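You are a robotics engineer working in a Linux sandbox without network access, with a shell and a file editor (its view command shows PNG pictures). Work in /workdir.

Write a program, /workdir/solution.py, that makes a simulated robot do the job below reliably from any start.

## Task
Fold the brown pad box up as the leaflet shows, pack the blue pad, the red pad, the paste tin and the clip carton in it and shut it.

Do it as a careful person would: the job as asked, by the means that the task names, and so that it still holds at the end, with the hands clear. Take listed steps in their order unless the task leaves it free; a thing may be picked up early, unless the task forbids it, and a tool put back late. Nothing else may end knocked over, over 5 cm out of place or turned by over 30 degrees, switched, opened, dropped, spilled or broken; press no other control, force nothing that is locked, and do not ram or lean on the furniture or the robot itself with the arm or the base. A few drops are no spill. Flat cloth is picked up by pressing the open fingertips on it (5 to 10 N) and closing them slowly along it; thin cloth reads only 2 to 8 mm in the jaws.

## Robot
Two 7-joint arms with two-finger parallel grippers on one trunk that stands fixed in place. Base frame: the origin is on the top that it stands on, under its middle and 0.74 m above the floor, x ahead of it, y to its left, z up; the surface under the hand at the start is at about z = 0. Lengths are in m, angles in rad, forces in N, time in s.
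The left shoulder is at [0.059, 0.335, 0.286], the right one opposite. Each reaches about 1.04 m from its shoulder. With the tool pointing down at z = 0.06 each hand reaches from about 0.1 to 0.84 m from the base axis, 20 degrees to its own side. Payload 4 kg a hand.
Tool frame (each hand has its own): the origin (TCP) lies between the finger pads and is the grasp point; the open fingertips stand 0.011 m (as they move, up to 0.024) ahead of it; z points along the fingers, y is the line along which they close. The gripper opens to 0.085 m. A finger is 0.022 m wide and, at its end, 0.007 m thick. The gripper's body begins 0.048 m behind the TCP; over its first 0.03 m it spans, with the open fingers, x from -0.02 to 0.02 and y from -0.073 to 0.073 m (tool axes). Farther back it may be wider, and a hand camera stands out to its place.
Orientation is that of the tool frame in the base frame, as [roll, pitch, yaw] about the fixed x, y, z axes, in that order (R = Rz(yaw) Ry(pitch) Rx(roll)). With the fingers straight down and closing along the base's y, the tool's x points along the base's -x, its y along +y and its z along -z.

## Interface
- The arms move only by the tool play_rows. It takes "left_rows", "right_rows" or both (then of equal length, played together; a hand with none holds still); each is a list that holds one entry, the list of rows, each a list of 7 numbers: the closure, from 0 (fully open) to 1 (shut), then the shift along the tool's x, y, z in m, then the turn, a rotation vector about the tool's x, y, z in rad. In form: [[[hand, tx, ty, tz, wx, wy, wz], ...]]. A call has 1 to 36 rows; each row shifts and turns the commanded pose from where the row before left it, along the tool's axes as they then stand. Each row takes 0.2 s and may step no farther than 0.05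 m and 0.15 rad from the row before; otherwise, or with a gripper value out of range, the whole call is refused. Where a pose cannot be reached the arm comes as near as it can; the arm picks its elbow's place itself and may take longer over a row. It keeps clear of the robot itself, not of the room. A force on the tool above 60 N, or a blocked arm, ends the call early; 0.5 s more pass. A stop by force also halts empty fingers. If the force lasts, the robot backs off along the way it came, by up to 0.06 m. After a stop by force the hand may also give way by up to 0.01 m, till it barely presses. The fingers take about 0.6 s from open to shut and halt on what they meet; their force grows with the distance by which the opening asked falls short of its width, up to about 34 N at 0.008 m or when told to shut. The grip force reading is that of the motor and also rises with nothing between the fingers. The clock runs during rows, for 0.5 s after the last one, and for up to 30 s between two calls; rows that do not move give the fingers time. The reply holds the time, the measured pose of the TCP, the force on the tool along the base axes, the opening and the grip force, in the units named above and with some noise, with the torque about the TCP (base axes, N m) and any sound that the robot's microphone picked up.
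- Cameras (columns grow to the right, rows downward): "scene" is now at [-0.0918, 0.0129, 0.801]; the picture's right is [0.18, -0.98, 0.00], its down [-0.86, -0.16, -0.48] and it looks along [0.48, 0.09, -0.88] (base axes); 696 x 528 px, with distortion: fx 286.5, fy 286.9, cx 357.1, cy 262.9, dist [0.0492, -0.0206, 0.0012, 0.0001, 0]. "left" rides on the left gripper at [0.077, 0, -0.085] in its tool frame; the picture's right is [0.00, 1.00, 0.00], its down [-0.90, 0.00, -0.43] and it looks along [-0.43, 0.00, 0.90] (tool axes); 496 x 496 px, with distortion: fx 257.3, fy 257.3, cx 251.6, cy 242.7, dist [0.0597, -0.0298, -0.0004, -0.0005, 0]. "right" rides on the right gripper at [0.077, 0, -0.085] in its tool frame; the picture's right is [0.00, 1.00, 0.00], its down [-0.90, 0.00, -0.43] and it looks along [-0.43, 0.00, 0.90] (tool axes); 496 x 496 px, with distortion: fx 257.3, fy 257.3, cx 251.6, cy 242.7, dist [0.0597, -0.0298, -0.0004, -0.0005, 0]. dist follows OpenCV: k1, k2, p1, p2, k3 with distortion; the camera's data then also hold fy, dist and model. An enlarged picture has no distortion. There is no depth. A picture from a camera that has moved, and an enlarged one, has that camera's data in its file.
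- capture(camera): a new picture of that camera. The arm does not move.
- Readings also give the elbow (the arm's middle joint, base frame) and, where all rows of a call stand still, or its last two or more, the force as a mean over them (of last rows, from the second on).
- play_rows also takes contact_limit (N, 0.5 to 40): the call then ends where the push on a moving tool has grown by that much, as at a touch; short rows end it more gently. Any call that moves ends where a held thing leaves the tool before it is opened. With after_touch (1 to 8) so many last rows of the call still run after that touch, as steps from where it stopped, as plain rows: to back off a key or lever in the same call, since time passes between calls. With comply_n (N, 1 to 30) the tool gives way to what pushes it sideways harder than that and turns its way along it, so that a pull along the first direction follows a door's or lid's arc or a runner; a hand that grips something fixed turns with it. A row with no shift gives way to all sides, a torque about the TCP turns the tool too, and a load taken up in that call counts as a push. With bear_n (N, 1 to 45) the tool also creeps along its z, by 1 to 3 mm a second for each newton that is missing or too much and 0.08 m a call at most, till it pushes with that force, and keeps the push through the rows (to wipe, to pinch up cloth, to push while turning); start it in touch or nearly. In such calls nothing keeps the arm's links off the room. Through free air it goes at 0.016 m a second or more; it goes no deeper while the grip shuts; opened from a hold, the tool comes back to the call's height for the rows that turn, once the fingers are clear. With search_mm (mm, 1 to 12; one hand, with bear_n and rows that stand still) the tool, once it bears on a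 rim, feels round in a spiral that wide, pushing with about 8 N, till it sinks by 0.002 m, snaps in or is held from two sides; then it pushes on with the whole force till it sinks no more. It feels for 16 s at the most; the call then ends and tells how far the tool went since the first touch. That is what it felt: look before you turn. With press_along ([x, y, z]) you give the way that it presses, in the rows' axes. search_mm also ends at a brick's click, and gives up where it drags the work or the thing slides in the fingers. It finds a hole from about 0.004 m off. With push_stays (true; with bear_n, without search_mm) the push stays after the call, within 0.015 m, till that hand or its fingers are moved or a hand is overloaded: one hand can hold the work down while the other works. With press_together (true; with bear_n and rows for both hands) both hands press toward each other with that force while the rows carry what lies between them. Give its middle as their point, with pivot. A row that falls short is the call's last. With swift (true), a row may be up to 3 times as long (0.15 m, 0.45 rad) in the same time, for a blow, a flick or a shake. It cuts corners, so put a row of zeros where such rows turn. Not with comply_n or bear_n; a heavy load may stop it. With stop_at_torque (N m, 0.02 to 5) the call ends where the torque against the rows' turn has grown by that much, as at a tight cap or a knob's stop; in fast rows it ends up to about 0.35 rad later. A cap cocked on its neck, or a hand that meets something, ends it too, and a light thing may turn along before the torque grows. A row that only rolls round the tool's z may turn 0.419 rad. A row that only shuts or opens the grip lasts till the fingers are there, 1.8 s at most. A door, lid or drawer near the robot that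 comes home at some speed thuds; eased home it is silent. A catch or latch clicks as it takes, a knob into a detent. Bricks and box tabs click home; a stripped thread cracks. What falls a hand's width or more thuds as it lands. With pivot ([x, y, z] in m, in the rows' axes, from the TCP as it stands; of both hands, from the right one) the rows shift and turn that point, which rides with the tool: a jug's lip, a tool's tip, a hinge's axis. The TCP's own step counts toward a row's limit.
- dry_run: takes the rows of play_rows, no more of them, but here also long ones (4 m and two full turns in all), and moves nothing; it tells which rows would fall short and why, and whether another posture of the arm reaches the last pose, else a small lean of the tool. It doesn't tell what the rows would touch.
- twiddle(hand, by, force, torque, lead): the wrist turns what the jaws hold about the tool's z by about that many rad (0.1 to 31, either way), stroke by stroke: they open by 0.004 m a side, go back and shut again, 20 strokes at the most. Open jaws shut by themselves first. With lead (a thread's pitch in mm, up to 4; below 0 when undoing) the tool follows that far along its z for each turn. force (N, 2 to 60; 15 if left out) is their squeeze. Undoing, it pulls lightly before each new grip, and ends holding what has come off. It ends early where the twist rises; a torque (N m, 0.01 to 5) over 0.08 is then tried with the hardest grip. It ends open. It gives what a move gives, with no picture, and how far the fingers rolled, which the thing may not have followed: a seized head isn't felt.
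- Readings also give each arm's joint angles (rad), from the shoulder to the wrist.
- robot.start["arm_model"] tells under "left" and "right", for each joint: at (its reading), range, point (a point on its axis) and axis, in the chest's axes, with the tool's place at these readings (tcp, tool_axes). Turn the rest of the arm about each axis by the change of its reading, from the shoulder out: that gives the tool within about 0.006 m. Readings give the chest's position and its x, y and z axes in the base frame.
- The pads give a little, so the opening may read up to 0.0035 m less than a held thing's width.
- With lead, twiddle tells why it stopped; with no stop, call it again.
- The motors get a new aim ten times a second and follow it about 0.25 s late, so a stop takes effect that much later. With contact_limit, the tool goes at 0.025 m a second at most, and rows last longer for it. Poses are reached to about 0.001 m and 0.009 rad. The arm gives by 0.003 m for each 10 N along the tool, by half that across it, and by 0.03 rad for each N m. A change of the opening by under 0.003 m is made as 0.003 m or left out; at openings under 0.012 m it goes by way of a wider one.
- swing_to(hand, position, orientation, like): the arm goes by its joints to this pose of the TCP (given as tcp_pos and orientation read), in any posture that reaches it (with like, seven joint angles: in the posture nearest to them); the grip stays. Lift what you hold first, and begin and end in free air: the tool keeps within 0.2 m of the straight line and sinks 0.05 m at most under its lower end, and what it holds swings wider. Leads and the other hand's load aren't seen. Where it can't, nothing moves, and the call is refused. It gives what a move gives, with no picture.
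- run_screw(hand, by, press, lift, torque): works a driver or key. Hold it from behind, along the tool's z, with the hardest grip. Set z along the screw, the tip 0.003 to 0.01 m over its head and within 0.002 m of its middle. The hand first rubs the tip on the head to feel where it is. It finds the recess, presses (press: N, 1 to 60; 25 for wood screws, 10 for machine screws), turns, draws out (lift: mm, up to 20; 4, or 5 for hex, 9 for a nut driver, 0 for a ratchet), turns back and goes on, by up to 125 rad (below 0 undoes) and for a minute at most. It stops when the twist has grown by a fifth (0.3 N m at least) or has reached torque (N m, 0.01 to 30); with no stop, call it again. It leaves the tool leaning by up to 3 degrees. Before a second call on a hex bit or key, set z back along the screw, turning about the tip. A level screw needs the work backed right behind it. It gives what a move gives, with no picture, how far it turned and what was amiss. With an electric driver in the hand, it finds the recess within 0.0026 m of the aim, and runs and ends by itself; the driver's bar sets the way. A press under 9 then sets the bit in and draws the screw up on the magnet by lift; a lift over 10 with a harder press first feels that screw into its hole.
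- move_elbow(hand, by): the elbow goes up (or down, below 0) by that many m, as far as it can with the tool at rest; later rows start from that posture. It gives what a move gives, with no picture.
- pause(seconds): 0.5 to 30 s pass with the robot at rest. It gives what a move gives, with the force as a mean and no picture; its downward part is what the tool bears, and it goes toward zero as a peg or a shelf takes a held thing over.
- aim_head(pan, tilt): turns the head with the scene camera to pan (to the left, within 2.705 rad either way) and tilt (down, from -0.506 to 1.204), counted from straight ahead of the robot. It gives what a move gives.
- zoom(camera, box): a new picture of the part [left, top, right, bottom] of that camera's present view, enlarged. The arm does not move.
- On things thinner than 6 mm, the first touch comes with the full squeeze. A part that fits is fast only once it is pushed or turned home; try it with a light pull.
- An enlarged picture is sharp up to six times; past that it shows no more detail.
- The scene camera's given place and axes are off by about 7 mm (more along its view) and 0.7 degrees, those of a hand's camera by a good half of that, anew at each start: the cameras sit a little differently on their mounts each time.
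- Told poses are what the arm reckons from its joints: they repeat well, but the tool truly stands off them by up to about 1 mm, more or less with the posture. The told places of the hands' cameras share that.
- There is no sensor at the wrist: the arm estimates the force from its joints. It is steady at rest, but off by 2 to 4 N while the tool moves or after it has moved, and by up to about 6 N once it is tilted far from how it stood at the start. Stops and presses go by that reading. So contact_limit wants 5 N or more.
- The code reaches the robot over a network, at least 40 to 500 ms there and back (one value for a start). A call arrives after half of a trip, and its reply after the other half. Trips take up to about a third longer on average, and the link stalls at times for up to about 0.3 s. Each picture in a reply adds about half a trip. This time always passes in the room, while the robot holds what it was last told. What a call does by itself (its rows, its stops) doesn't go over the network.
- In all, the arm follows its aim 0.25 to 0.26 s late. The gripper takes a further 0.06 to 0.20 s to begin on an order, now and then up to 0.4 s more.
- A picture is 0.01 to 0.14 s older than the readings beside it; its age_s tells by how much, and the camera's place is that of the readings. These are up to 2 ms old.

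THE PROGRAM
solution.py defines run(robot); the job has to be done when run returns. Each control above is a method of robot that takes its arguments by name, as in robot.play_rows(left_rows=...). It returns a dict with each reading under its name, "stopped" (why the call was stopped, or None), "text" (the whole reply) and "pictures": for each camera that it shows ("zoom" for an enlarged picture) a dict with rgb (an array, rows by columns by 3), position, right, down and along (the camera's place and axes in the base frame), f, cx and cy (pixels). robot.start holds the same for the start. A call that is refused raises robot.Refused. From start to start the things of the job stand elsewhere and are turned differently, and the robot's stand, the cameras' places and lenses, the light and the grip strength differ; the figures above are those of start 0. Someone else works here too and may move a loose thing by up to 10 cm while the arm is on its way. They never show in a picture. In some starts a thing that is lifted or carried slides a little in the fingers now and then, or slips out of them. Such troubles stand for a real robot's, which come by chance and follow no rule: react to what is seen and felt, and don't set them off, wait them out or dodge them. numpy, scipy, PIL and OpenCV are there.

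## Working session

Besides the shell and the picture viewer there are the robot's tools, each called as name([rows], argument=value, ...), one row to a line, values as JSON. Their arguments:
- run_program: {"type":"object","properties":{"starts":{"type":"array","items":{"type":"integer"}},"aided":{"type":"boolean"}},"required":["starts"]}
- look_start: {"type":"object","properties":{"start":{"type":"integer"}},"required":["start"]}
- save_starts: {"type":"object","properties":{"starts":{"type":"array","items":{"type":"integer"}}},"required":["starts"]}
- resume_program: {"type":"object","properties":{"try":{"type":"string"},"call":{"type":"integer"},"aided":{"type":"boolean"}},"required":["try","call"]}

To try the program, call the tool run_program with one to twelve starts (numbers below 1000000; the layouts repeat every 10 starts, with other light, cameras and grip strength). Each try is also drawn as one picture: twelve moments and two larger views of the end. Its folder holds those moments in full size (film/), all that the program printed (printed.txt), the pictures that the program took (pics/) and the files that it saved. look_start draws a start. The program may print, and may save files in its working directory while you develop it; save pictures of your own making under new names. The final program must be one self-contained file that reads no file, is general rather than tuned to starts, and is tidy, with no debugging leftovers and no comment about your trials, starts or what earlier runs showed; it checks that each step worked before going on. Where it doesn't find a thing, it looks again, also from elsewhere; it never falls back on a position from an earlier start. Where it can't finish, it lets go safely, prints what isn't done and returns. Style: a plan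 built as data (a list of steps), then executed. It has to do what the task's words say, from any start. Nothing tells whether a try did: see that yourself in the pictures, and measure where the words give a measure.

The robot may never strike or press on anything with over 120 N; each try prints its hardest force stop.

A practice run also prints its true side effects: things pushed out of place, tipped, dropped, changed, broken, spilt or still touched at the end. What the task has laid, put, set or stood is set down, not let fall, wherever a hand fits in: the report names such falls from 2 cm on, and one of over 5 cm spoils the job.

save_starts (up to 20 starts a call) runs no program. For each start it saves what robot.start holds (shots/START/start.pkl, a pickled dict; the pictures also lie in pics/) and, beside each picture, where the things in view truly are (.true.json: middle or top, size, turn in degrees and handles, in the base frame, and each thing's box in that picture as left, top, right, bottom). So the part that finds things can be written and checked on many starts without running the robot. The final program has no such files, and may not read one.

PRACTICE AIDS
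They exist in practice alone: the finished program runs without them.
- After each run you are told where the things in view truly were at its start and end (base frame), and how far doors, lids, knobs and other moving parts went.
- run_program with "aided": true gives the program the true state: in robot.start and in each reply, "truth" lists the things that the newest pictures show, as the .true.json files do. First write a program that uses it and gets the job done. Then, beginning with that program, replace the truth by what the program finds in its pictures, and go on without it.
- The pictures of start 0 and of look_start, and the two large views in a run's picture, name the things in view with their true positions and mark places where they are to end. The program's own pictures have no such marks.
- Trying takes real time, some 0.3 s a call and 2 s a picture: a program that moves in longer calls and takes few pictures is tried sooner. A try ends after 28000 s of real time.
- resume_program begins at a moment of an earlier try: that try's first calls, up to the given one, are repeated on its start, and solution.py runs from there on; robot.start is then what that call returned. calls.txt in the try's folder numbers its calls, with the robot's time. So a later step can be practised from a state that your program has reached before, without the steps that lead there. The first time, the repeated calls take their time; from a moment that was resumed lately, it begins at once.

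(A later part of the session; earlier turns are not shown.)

```bash
cd /workdir && sed -n 1,400p src/d_strokes.py
```

```text
# ---------------------------------------------------------------- strokes of the fingers
# Poses are worked out in the box's own frame; a Hand goes through them at the place where the box lies.

ORIGIN = Box((0, 0, 0))
STIFFNESS = np.array([1500.0, 2600.0])  # of the arm at the fingertip, level and upright, N/m
SIDEWAYS = (0, 15, -15, 28, -28, 40, -40)


def grid(vs, us):
    return list(itertools.product(vs, us))


BASE_SPOTS = grid((-0.04, 0, 0.035), (-0.07, -0.035, 0, 0.035, 0.07))
REAR_SPOTS = grid((-0.045, -0.02), (-0.085, -0.06, -0.03, 0, 0.03, 0.06, 0.085))
MIDDLE_SPOTS = grid((-0.02, 0.005, 0.025), (-0.085, -0.055, -0.025, 0.025, 0.055, 0.085))
LID_SPOTS = grid((-0.145, -0.18), (-0.09, -0.06, -0.02, 0.02, 0.06, 0.09))
TUCK_SPOTS = grid((-0.16, -0.175), (-0.08, -0.04, 0, 0.04, 0.08))
FRONT_PARTS = ("front", "rim", "inner")
LID_PARTS = ("back", "lid", "tuck", "left wing", "right wing")


def half_span(axes, way):
    """How far the tip of the shut fingers extends from its middle along a direction."""
    return FINGER_HALF_WIDTH * abs(axes[:, 0] @ way) + FINGER_THICKNESS * abs(axes[:, 1] @ way)


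def stylus(point, axes, *normals):
    """Shut fingers whose tip rests against the planes through a point that have these normals."""
    middle = point + sum(normal * half_span(axes, normal) for normal in normals)
    return Pose(middle - axes[:, 2] * SHUT_REACH, axes, 0.0)


def edge_on(point, axes, toward, normal):
    """Shut fingers that touch a face at a point, with that edge of their tip that lies toward a direction."""
    across = unit(toward - axes[:, 2] * (toward @ axes[:, 2]))
    middle = -across * half_span(axes, across)
    middle = middle + normal * (half_span(axes, normal) - middle @ normal)
    return Pose(point + middle - axes[:, 2] * SHUT_REACH, axes, 0.0)


def free_leans(leans, count=8, cameras=4):
    """(penalty, orientation) for fingers that may lean and face any way."""
    for lean in leans:
        for toward in np.arange(count if lean else 1) * 2 * np.pi / count:
            for camera in np.arange(cameras) * 2 * np.pi / cameras:
                yield (lean / 40) ** 2, leaning(level(toward), lean, level(toward + camera))


def square_leans(out, sideways, outward, cameras=(0, 1, 2, 3)):
    """(penalty, orientation) for fingers that keep one face square to a level direction."""
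    for side, radial, camera in itertools.product(sideways, outward, cameras):
        axes = turn(out, rad(side)) @ leaning(out, radial, turn(UP, camera * np.pi / 2) @ out)
        yield (side / 40) ** 2 + (radial / 20) ** 2, axes


class Hand:
    """One hand at work on the box in a chosen way, with poses and forces in the box's own frame."""

    def __init__(self, job, way):
        self.job, self.rig, self.name = job, job.rig, way.hand
        self.axes, self.place, self.keys = way.option.axes, way.option.place, way.option.keys

    def world(self, poses):
        rotation, shift = self.job.box.frame()
        return [Pose(rotation @ pose.at + shift, rotation @ pose.axes, pose.opening) for pose in poses]

    def move(self, *poses, **options):
        ended = self.rig.move(self.name, *self.world(poses), **options)
        show(self.rig, self.name, sys._getframe(1).f_code.co_name[:4] + str(sys._getframe(1).f_lineno))  #D
        if not ended:
            raise Stuck(f"the {self.name} hand was stopped")

    def shift(self, by, **options):
        self.rig.shift(self.name, self.job.box.way(*by), **options)

    def withdraw(self, by):
        self.rig.shift(self.name, -by * self.rig.aim[self.name].axes[:, 2])

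    def grip(self, opening):
        self.rig.grip(self.name, opening)

    def bear(self, push, idle=None):
        self.rig.bear(self.name, push, idle)

    def force(self):
        return self.rig.force(self.name) @ self.job.box.frame()[0]

    def lag(self):
        return self.rig.lag(self.name) @ self.job.box.frame()[0]

    def opening(self):
        return self.rig.measured(self.name).opening


class Stroke:
    """Something that one hand does to the box while the other holds it."""

    moving = ()                      # the panels that it moves
    stages = ()                      # the folds at each key pose
    result = {}                      # the folds that it leaves
    locks = {}                       # those of them that can no longer give
    spots = BASE_SPOTS               # where the other hand may hold the box down
    meetings = ((slice(None), -1),)  # key poses of the two hands that occur together
    hover = HOVER
    hold = 35                        # the push of the hand that holds, N
    fair = 1.3                       # what it costs where there is plenty of room

    def perform(self, hand, helper):
        raise NotImplementedError

    def let_go(self, hand):
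        """Free the hand that works, after a stroke that went wrong."""

    def done(self, folds):
        return all(folds[name] > angle - 15 for name, angle in self.result.items())

    def rehearsal(self, *hands):
        """The key poses of each hand, side by side as they occur."""
        beats = [(k, theirs) for mine, theirs in self.meetings for k in np.atleast_1d(np.arange(len(hands[0].keys))[mine])]
        return {hand.name: hand.world([hand.keys[k] for k in keys]) for hand, keys in zip(hands, zip(*beats))}

    def settle(self, helper):
        """The other hand takes hold."""
        spot = helper.keys[1]
        helper.move(*[spot._replace(at=spot.at + UP * height) for height in (0.012, 0.002)])
        helper.bear(self.hold)

    def choices(self):
        """(penalty, orientation, place) for each way of doing it."""
        raise NotImplementedError

    def keys(self, axes, place):
        """The poses that stand for the whole stroke."""
        raise NotImplementedError

    def twist(self, place, spots):
        """A penalty for each spot, by how readily the box would turn when held there."""
        return norm(spots, axis=1) * 3

    def helper(self, box):
        return Hold(self.spots, self.swept(box))

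    def swept(self, box):
        return np.vstack([box.folded(stage).standing() for stage in ({}, *self.stages)])

    def obstacles(self, box):
        return [(box.standing(), 0)] + [(box.folded(stage).standing(self.moving), FINGERTIPS) for stage in self.stages]

    def menus(self, box):
        """The options of each hand that takes part, in the box's own frame."""
        box = box.moved(ORIGIN.place)
        helper, own = self.helper(box), self.menu(box)
        return [own] if helper is None else [own, own if helper is self else helper.menu(box)]

    def menu(self, box):
        options = []
        for penalty, axes, place in self.choices():
            keys = self.keys(axes, place)
            options.append(Option(penalty, [hovering(keys[0], self.hover)] + keys, axes, place))
        return make_menu(options, self.obstacles(box))


class Hold(Stroke):
    """Shut fingers that press the box on the bench."""

    def __init__(self, spots, around):
        self.spots, self.around = spots, around

    def choices(self):
        return [(penalty, axes, spot) for penalty, axes in free_leans((0, 15, 28, 40)) for spot in self.spots]

    def keys(self, axes, place):
        return [stylus(np.array([*place, CARD]), axes, UP)]

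    def obstacles(self, box):
        return [(box.standing(), 0), (self.around, 0)]


class Crease(Stroke):
    """Take a flat flap up by its edge and fold it past upright, so that it keeps a set."""

    outside, hold = 0.009, 40

    def __init__(self, flap, places, over, rest, spots=BASE_SPOTS, carried=(), press=0, edge=13):
        self.flap, self.places, self.over, self.spots, self.press, self.edge = flap, places, over, spots, press, edge
        self.moving = (flap, *carried)
        self.hinge, self.out = (np.array([*pair, 0.0]) for pair in PANELS[flap][1:3])
        self.length = max((ORIGIN.spread(name, PANELS[name].outline) - self.hinge) @ self.out
                          for name in self.moving[:1 + (flap == "rim")][-1:]).max()
        self.stages = [{}, {flap: 60}, {flap: over}]
        self.result = {flap: rest}

    def choices(self):
        return [(penalty + 0.3 * (camera % 2), axes, place) for camera in range(4) for place in self.places
                for penalty, axes in square_leans(self.out, SIDEWAYS, (0, -10), [camera])]

    def twist(self, place, spots):
        return (((spots - self.hinge[:2]) @ np.cross(UP, self.out)[:2] - place) / 0.055) ** 2

    def tip(self, axes, place, s, z):
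        """The tip s out from the hinge and z over the bench."""
        return stylus(self.hinge + np.cross(UP, self.out) * place + self.out * s + UP * z, axes, self.out, UP)

    @staticmethod
    def under(radius, degrees):
        """(s, z) of a point on the flap's outer face."""
        c, s = np.cos(rad(degrees)), np.sin(rad(degrees))
        return radius * c + CARD / 2 * s, CARD / 2 + radius * s - CARD / 2 * c

    def lifting(self, push, degrees):
        """Where to send the tip so that it pushes along the flap and carries its edge by friction."""
        c, s = np.cos(rad(degrees)), np.sin(rad(degrees))
        along = push * np.interp(degrees, (35, 60), (1, 0.6))
        across = 0.35 * self.edge * np.interp(degrees, (0, 12, 35, 60), (0.2, 1, 1, 0.7))
        return self.under(self.length, degrees) + (along * np.array([-c, -s]) + across * np.array([-s, c])) / STIFFNESS

    def tipping(self):
        angles = np.linspace(80, self.over, 9)
        return [self.under(self.length * np.interp(a, (110, 140), (0.6, 0.9)), a) for a in angles]

    def keys(self, axes, place):
        spots = [(self.length + self.outside, 0), self.under(0.7 * self.length, 60), self.tipping()[-1]]
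        return [self.tip(axes, place, *spot) for spot in spots]

    def follow(self, hand, spots, beyond):
        hand.move(*[self.tip(hand.axes, hand.place, s + beyond, z) for s, z in spots])

    def lift(self, hand, push):
        """Carry the edge up by friction. Tells how far beyond its expected place the edge lies, or None if it slipped."""
        outside, pushing = self.length + self.outside, self.length - push / STIFFNESS[0]
        self.follow(hand, [(outside, 0.014), (outside, 0.003), (outside - 0.002, -0.003), (self.length, -0.003),
                           (pushing, -0.003), (pushing, -0.003)], 0)
        beyond = hand.lag() @ self.out - push / STIFFNESS[0]
        for angles in ((2, 2), (3, 3), (9, 15), (21, 27, 33)):
            self.follow(hand, [self.lifting(push, a) for a in angles], beyond)
            felt = hand.force() @ (self.out * np.cos(rad(angles[-1])) + UP * np.sin(rad(angles[-1])))
            if felt < 0.3 * push:
                return None
            s, z = self.lifting(push, angles[-1]) + [beyond + hand.lag() @ self.out, hand.lag()[2]]
            beyond -= np.clip((push - felt) / 1800, -0.002, 0.004)
        self.follow(hand, [self.lifting(push, a) for a in (40, 47, 54, 60)], beyond)
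        return float(np.clip(s - np.sqrt(max(self.length ** 2 - z ** 2, 0)), -0.003, 0.003))

    def loosen(self, hand):
        for push in self.edge * np.array([1, 1.25, 1.5]):
            beyond = self.lift(hand, push)
            if beyond is not None:
                return beyond
            hand.shift(UP * 0.006)
        raise Stuck(f"the {self.flap} slipped off the fingertip")

    def perform(self, hand, helper):
        beyond = self.loosen(hand) if hand.job.box.folds[self.flap] < 15 else 0.0
        print('   beyond', beyond)  #D
        # The flap stays a little raised, so the tip can now come under it.
        self.follow(hand, [(self.length + 0.005, z) for z in (self.lifting(self.edge, 60)[1], 0.003)], beyond)
        idle = hand.force()[2]
        depth = self.length * np.sin(rad(22)) - 0.004
        scoop = [np.subtract(self.under(self.length - 0.003, a), (0, depth)) for a in range(22, 60, 7)]
        self.follow(hand, scoop + self.tipping(), beyond)
        if self.press:
            hand.bear(self.press, idle)
        self.follow(hand, self.tipping()[::-2] + [(0.03, 0.7 * self.length)], beyond)


class Ear(Stroke):
    """Sweep an ear round its hinge, well past square."""

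    back, hold = -58, 28

    def __init__(self, ear, over):
        self.ear, self.over, self.panel = ear, over, PANELS[ear]
        self.length = np.ptp(self.panel.outline, axis=0)[0]
        self.moving = (ear,)
        self.stages = [{}, {ear: 10}, {ear: 80}, {ear: over}]
        self.result = {ear: 0.6 * (over - 27)}

    def turned(self, degrees):
        return ORIGIN.folded({self.panel.parent: 88, self.ear: degrees})

    def choices(self):
        """Fingers that lean over the ear would press it down on the bench."""
        normals = np.array([self.turned(degrees).way(0, 0, -1, self.ear) for degrees in (0, 35, 80, 115)])
        leans = [(max((normals @ axes[:, 2]).max(), 0), penalty, axes) for penalty, axes in free_leans((0, 10, 22, 34))]
        return [(penalty + 5 * over, axes, None) for over, penalty, axes in leans if over < 0.19]

    def against(self, axes, degrees, off=0.0):
        """The tip low on the ear and far from its hinge, where the push does not bend the side over."""
        box, (v, u) = self.turned(degrees), self.panel.hinge
        radius = np.interp(degrees, (60, 110), (self.length - 0.01, 0.036))
        spot = box.at(v + radius * np.sign(v), 0.127 * np.sign(u), 0, self.ear)
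        normal, down = box.way(0, 0, -1, self.ear), axes[:, 2]
        return stylus(spot + normal * (0.03 * max(normal @ down, 0) / -down[2] + off), axes, normal, UP)

    def keys(self, axes, place):
        return [self.against(axes, self.back, 0.004)] + [self.against(axes, a) for a in (10, 80, self.over)]

    def perform(self, hand, helper):
        hand.move(hand.keys[1])
        hand.move(*[self.against(hand.axes, a) for a in np.linspace(-45, self.over, 15)], contact_limit=20)
        hand.move(*[self.against(hand.axes, a) for a in np.linspace(self.over, 75, 5)[1:]], self.against(hand.axes, 70, 0.004))


class Raise(Stroke):
    """Pinch a standing flap and draw the wall that carries it up by it."""

    over, opening, aside = 100, 0.045, 0.0

    def __init__(self):
        self.stages = [self.folds(a) for a in (0, self.over / 2, self.over)]

    def keys(self, axes, place):
        return [self.closing(axes, place, 1)] + [self.pinching(axes, place, a) for a in (self.over / 2, self.over)]

    def closing(self, axes, place, share):
        """The jaws astride the flap, which at first may lean aside."""
        pose = self.pinching(axes, place, 0, share * self.opening)
        return pose._replace(at=pose.at + AHEAD * share * self.aside)

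    def pinching(self, axes, place, angle, opening=0.0):
        start, now = (ORIGIN.folded(self.folds(a)) for a in (0, angle))
        axes = now.frame(self.carrier)[0] @ start.frame(self.carrier)[0].T @ axes
        return Pose(now.at(*self.spot(place), self.carrier) - axes[:, 2] * SHUT_REACH, axes, opening)

    def perform(self, hand, helper):
        hand.move(hand.keys[1], step=0.025)
        hand.move(*[self.closing(hand.axes, hand.place, share) for share in (0.75, 0.5, 0.3, 0.1, 0, 0, 0)])
        hand.move(*[self.pinching(hand.axes, hand.place, a) for a in np.linspace(0, self.over, 13)])
        hand.move(*[self.pinching(hand.axes, hand.place, a) for a in np.linspace(0.9, 0.6, 4) * self.over])
        self.let_go(hand)

    def let_go(self, hand):
        hand.grip(0.04)
        hand.withdraw(0.04)


class RaiseFront(Raise):
    moving, spots, carrier, opening, aside = FRONT_PARTS, MIDDLE_SPOTS, "inner", 0.056, 0.015
    result = {"front": 45, "rim": 50}

    def choices(self):
        return [(penalty, axes, place) for place in (0, 0.03, -0.03, 0.06, -0.06)
                for penalty, axes in square_leans(AHEAD, SIDEWAYS[:5], (0,), (1, 3))]

    def twist(self, place, spots):
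        return ((spots[:, 1] - place) / 0.12) ** 2 + (0.064 - spots[:, 0]) * 8

    def folds(self, angle):
        return {"front": angle, "rim": 90 - 0.85 * angle}

    def spot(self, place):
        return 0.137, place, CARD / 2


class RaiseBack(Raise):
    moving, carrier, fair, over = LID_PARTS, "lid", 2.0, 76
    result = {"back": 25, "lid": 0}

    def choices(self):
        return [((lean + 28) ** 2 / 900 + (8 - tilt) / 20, turn(AHEAD, rad(tilt * side)) @ axes, side)
                for side in (1, -1) for tilt in (8, 0) for lean in (-55, -45, -35, -25, -15, -5)
                for _, axes in square_leans(LEFT, (lean,), (0,), (1, 3))]

    def twist(self, place, spots):
        return ((spots[:, 1] - 0.05 * place) / 0.12) ** 2 + (spots[:, 0] + 0.064) * 8

    def folds(self, angle):
        return {"back": angle, "lid": -0.2 * angle}

    def spot(self, place):
        return -0.175, place * 0.1123, 0.019


class Pinch(Stroke):
    """One finger holds the front wall up while the other brings the inner wall down and its tabs home."""

    moving, spots = FRONT_PARTS, REAR_SPOTS
    hold = 38
    result = locks = {**dict.fromkeys(("front", "left side", "right side", "left front ear", "right front ear"), 89.5),
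                      "rim": 81, "inner": 98}
    stages = [{}, {"front": 90}, {"front": 90, "rim": 100}, result]
    # (v, z) of the outer fingertip, outward lean, opening
    path = [(0.118, 0.022, 36, 0.085), (0.085, 0.03, 36, 0.085), (0.064, 0.037, 36, 0.085), (0.064, 0.037, 36, 0.043),
            (0.064, 0.034, 22, 0.038), (0.064, 0.028, 7, 0.033), (0.064, 0.018, 0, 0.029), (0.0645, 0.0045, 0, 0.029)]

    def choices(self):
        return [(penalty + abs(place), axes, place) for place in (0, 0.03, -0.03)
                for penalty, axes in square_leans(AHEAD, SIDEWAYS[:5], (0,), (1, 3))]

    def twist(self, place, spots):
        return ((spots[:, 1] - place) / (0.06 - spots[:, 0])) ** 2

    @staticmethod
    def astride(axes, place, v, z, lean, opening):
        axes = turn(LEFT, rad(lean)) @ axes
        front = axes[:, 1] * np.sign(axes[0, 1])
        tip = np.array([v, place, z + FINGER_HALF_WIDTH * abs(axes[2, 0])])
        return Pose(tip - front * opening / 2 - axes[:, 2] * reach(opening), axes, opening)

    def keys(self, axes, place):
```

```bash
cd /workdir && sed -n 400,680p src/d_strokes.py
```

```text
    def keys(self, axes, place):
        return [self.astride(axes, place, *self.path[k]) for k in (0, 2, 5, 7)]

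    def perform(self, hand, helper):
        def astride(*spot):
            return self.astride(hand.axes, hand.place, *spot)

        hand.move(hand.keys[1])
        for a, b in zip(self.path, self.path[1:]):
            hand.move(*[astride(*spot) for spot in np.linspace(a, b, 7)[1:]])
        hand.move(*[astride(0.0655, 0.005, 0, opening) for opening in (0.026, 0.023, 0.02)])
        # The tabs rub hard on the base, so the arm helps the jaws by pulling away from the hand that holds.
        home = astride(0.0655, 0.005, 0, 0.01)._replace(opening=0)
        away = unit([0.06 - helper.place[0], hand.place - helper.place[1], 0])
        for pull in (0, 0.008, 0.016, 0.023, 0.029, 0.035):
            hand.move(*[home._replace(at=home.at + away * pull)] * 3, step=0.005)
            if hand.opening() < 0.012 or hand.force() @ away < -36:
                break
        hand.move(home, step=0.005)
        hand.grip(0.035 if hand.opening() < 0.012 else FULL_OPENING)

    def let_go(self, hand):
        hand.grip(FULL_OPENING)


class Close(Stroke):
    """Shut fingers push the lid up and over from behind, back the rear wall, and at last press the lid home."""

    moving, hover = LID_PARTS, 0.17
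    ajar, start = 62, 20
    stages = [{}, {"back": 90}, {"back": 90, "lid": ajar}, {"back": 90, "lid": 80}, {"back": 90, "lid": 90}]
    result = {"back": 88, "lid": 92, "tuck": 87}
    meetings = ((slice(0, 4), 1), (3, 2), (4, 2), (4, 3), (5, 3))

    def choices(self):
        return [(penalty + 4 * abs(place), axes, place) for place in (0, 0.025, -0.025)
                for penalty, axes in square_leans(-AHEAD, SIDEWAYS[:5], (0, 10), (0, 2))]

    def helper(self, box):
        return Tuck()

    def twist(self, place, spots):
        return 20 * np.abs(spots - place)

    @staticmethod
    def behind(axes, place, angle, off=0.0):
        """The tip behind the lid, which stands at that angle from flat."""
        box = ORIGIN.folded({"back": min(angle, 90), "lid": max(angle - 90, 0)})
        if angle < 90:
            return stylus(box.at(-0.2255, place, 0, "lid") - UP * 0.014 - AHEAD * off, axes, -AHEAD, UP)
        spot = box.at(np.interp(angle, (90, 110, 150), (-0.21, -0.205, -0.165)), place, -off, "lid")
        return edge_on(spot, axes, AHEAD, box.way(0, 0, -1, "lid"))

    @staticmethod
    def backing(axes, place, z, off=0.0):
        return stylus(np.array([-0.0655 - off, place, z]), axes, -AHEAD, UP)

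    @staticmethod
    def pressing(axes, place, z):
        return stylus(np.array([-0.01, place, z]), axes, UP)

    def keys(self, axes, place):
        return ([self.behind(axes, place, *a) for a in ((self.start, 0.015), (90,), (90 + self.ajar,))]
                + [self.backing(axes, place, 0.028), self.pressing(axes, place, 0.056)])

    def settle(self, helper):
        near = Tuck.stopping(helper.axes, helper.place, 0.01)
        helper.move(hovering(near), near, helper.keys[1])

    def perform(self, hand, helper):
        rear, front = (hand.axes, hand.place), (helper.axes, helper.place)
        hand.move(hand.keys[1], *[self.behind(*rear, a) for a in np.linspace(self.start, 120, 16)])
        out = Tuck.stopping(*front, 0.06)
        helper.move(out)
        hand.move(*[self.behind(*rear, a) for a in np.linspace(120, 90 + self.ajar, 10)])
        hand.job.look({"back": 90, "lid": self.ajar}, ("tuck",))
        tuck = hand.job.box.folds["tuck"]
        over = Tuck.on_tuck(*front, self.ajar, tuck, 0.012)
        helper.move(out._replace(at=np.append(out.at[:2], over.at[2])), over,
                    Tuck.on_tuck(*front, self.ajar + 2, tuck + 10), step=0.015)
        hand.move(self.behind(*rear, 90 + self.ajar, 0.008), self.backing(*rear, 0.08, 0.015),
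                  self.backing(*rear, 0.028, 0.015), step=0.02)
        hand.move(self.backing(*rear, 0.028, -0.003), step=0.005)
        for spot in Tuck.path:
            helper.move(Tuck.on_tuck(*front, *spot), step=0.004)
        helper.shift(AHEAD * 0.001)
        hand.move(self.backing(*rear, 0.028, 0.006), self.backing(*rear, 0.075, 0.006),
                  self.pressing(*rear, 0.075), self.pressing(*rear, 0.056))
        helper.shift((0.03, 0, 0.005))
        hand.move(self.pressing(*rear, 0.043), step=0.002)
        hand.move(self.pressing(*rear, 0.055), step=0.003)


class Tuck(Stroke):
    """Shut fingers keep the tray from sliding, then fold the tuck in behind the front wall."""

    moving = LID_PARTS + FRONT_PARTS
    stages = [{}, {"back": 90, "lid": Close.ajar}, {"back": 90, "lid": 80}]
    # (lid, tuck, how far the tip is sent into the card)
    path = [(64, 70, -0.002), (65, 85, -0.004), (66, 100, -0.006), (70, 102, -0.007), (74, 102, -0.007), (78, 100, -0.007)]

    def choices(self):
        return [(penalty / 4 + 4 * abs(place), axes, place) for place in (0, 0.025, -0.025)
                for penalty, axes in square_leans(AHEAD, SIDEWAYS[:3], (30,), (1, 3))]

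    @staticmethod
    def stopping(axes, place, off=0.0):
        return edge_on(np.array([0.0655 + off, place, 0.025]), axes, -AHEAD, AHEAD)

    @staticmethod
    def on_tuck(axes, place, lid, tuck, off=0.0):
        box = ORIGIN.folded({"back": 90, "lid": lid, "tuck": tuck})
        return edge_on(box.at(-0.2425, place, -off, "tuck"), axes, -AHEAD, box.way(0, 0, -1, "tuck"))

    def keys(self, axes, place):
        return [self.stopping(axes, place), self.on_tuck(axes, place, Close.ajar, 45), self.on_tuck(axes, place, 78, 100)]



# ---------------------------------------------------------------- sliding the box and carrying things

def detour(start, via, goal, room, scale, count):
    """A short path of even steps, near a first guess, along which room(points) stays above zero as far as it can."""
    random = np.random.default_rng(0)
    blend = np.maximum(1 - np.abs(np.linspace(0, 4, 25)[:, None] - np.arange(5)), 0)
    corners = np.array([start, (start + via) / 2, via, (via + goal) / 2, goal])
    for scatter in np.geomspace(0.07, 0.004, 40):
        trials = corners + blend[::6, 1:4] @ random.normal(0, scatter, (50, 3, len(start))) / scale
        trials[0] = corners
        paths = blend @ trials
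        steps = norm(np.diff(paths, axis=1) * scale, axis=-1)
        costs = np.sqrt(24 * (steps ** 2).sum(1)) + 20 * (np.maximum(-room(paths)[:, 1:], 0) * (0.02 + steps) * 12).sum(1)
        corners = trials[costs.argmin()]
    along = np.append(0, np.cumsum(steps[costs.argmin()]))
    even = np.linspace(0, along[-1], count + 1)
    return np.column_stack([np.interp(even, along, column) for column in paths[costs.argmin()].T]), costs.min()


def scattered(points, places):
    """Points of the box, for many places of it."""
    return points @ np.swapaxes(about(UP, places[..., 2]), -1, -2) + places[..., None, :] * [1, 1, 0]


class Slide(Stroke):
    """Both hands press on the flat blank and take it through some places."""

    hold, tolerance = 10, 0.025
    spots = (grid((0.135, 0.085, 0.0, -0.085, -0.14, -0.2), (-0.09, 0, 0.09))
             + grid((0.085, 0, -0.085), (-0.138, 0.138)) + grid((-0.24,), (-0.07, 0, 0.07)))

    def __init__(self, box, places):
        self.steps = [Box([*box.local(Box(place).at(0, 0))[:2], place[2] - box.place[2]]) for place in places]
        self.meetings = [(k, k) for k in range(len(places) + 1)]

    def choices(self):
        return [(penalty, axes, spot) for penalty, axes in free_leans((0, 25), 6) for spot in self.spots]

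    def keys(self, axes, place):
        return [stylus(step.at(*place, CARD), axes, UP) for step in self.steps]

    def twist(self, place, spots):
        return (0.22 / np.maximum(norm(spots - place, axis=1), 0.01)) ** 3

    def helper(self, box):
        return self

    def perform(self, hand, helper):
        rig, paths = hand.rig, {}
        for one in (hand, helper):
            self.settle(one)
            depth = rig.aim[one.name].at[2] - one.keys[1].at[2]
            paths[one.name] = [pose._replace(at=pose.at + UP * depth) for pose in one.world(one.keys[1:])]
        count = int(max(norm(b.at - a.at) for path in paths.values() for a, b in zip(path, path[1:])) / 0.012) + 1
        rig.play({name: [a._replace(at=at) for a, b in zip(path, path[1:]) for at in np.linspace(a.at, b.at, count + 1)[1:]]
                  for name, path in paths.items()})
        for one in (hand, helper): show(rig, one.name, 'drag')  #D


class Tow(Slide):
    """One hand pinches a side that stands, and takes the box through some places."""

    tolerance = 0.008

    def __init__(self, box, places):
        super().__init__(box, places)
        self.sides = [side for side, name in ((1, "left side"), (-1, "right side")) if box.folds[name] > 60]

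    def choices(self):
        return [(penalty, axes, (v, side * 0.119, 0.03)) for side in self.sides for v in (0, 0.03, -0.03)
                for penalty, axes in square_leans(LEFT, SIDEWAYS, (0,), (1, 3))]

    def keys(self, axes, place):
        turned = [step.frame()[0] @ axes for step in self.steps]
        return [Pose(step.at(*place) - axes[:, 2] * SHUT_REACH, axes, 0.03) for step, axes in zip(self.steps, turned)]

    def obstacles(self, box):
        return [(box.standing(), FINGERTIPS)] * 2

    def helper(self, box):
        return None

    def perform(self, hand):
        hand.move(hand.keys[1])
        hand.grip(0)
        hand.move(*[key._replace(opening=0) for key in hand.keys[1:]], step=0.015)
        hand.grip(0.03)


class Pack:
    """Take a thing from above and set it down in the tray."""

    fair, result = 2.0, {}

    def __init__(self, name, width, lengthwise, spot):
        self.name, self.width, self.spot = name, width, spot
        self.cameras = (np.pi / 2, -np.pi / 2) if lengthwise else (0, np.pi)
        self.round = name == "paste tin"

    def swept(self, box):
        return box.standing()

    def menus(self, box):
        return None

    def holding(self, arm, at, camera, opening, most=3):
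        """The grip on the thing when its underside is at a point; near the shoulder the wrist has to lean away."""
        away = (at - arm.shoulder) * [1, 1, 0]
        axes = leaning(unit(away), np.clip((0.27 - norm(away)) * 170, 0, most), level(camera))
        return Pose(at - axes[:, 2] * (reach(self.width) + 0.002), axes, opening)

    def taking(self, arm, thing, camera):
        return self.holding(arm, thing.at, camera, min(self.width + 0.022, FULL_OPENING))

    def paths(self, arms, hand, bench, thing, box):
        """Ways for the thing's underside, on either side of the mast: low, but over the wall of the tray."""
        lid = box.standing(set(PANELS) - set(LID_PARTS))
        lid = lid[lid[:, 2] > 0.042][::2] * [1, 1, 0]
        keep_off = [(np.array(spot), distance) for spot, distance in (
            ((0.02, 0, 0), 0.135), ((-0.05, 0, 0), 0.135), (arms[hand].column[0], 0.21), (arms[OTHER[hand]].column[0], 0.16))]

        def room(points):
            points = points @ np.eye(2, 3)
            return np.min([norm(points - spot, axis=-1) - distance for spot, distance in keep_off]
                          + [bench.support(points) - 0.05, bench.apart(points) - 0.06,
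                             gap(points[..., None, :], 0.0, lid, 0.07)], 0)

        start, goal = thing.at[:2], box.at(*self.spot)[:2]
        vias = [(start + goal) / 2]
        if to_segment(np.zeros(2), start, goal) < 0.16:
            vias = [side * 0.17 * unit(goal - start)[::-1] * [1, -1] for side in (1, -1)]
        for via in vias:
            points = detour(start, via, goal, room, 1.0, 12)[0] @ np.eye(2, 3)
            outside = (np.abs(box.local(points)[:, :2]) - [0.066, 0.121]).max(1)
            points[:, 2] = np.where(outside < 0.11, 0.052, 0.04)
            if gap(points * [1, 1, 0], 0.0, lid, 0.05) > 0 and bench.support(points).min() > 0.01:
                yield points

    def menu(self, arms, hand, bench, thing, box):
        picks = np.arange(8) * np.pi / 4 if self.round else np.add(self.cameras, thing.heading)
        arm, options = arms[hand], []
        for points in self.paths(arms, hand, bench, thing, box):
            along = np.linspace(0, 1, len(points))
            for pick, put, extra, timing in itertools.product(picks, self.cameras, (0, -1, 1), (1, 0.5, 2)):
                spin = wrap(box.place[2] + np.pi / 2 + put - pick) + 2 * np.pi * extra
                if abs(spin) < 4.5:
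                    take = self.taking(arm, thing, pick)
                    carried = [self.holding(arm, point, pick + spin * f ** timing, self.width, 3 + 40 * f * (1 - f))
                               for point, f in zip(points, along)]
                    leave = self.holding(arm, box.at(*self.spot, CARD), pick + spin, self.width)
                    options.append(Option(0.15 * abs(spin) + 0.2 * abs(np.log(timing)),
                                          [hovering(take, 0.12), take, *carried, leave], None, pick - thing.heading))
        return options and make_menu(options, [(box.standing(), FINGERTIPS)] * len(options[0].keys))._replace(first=8)
```

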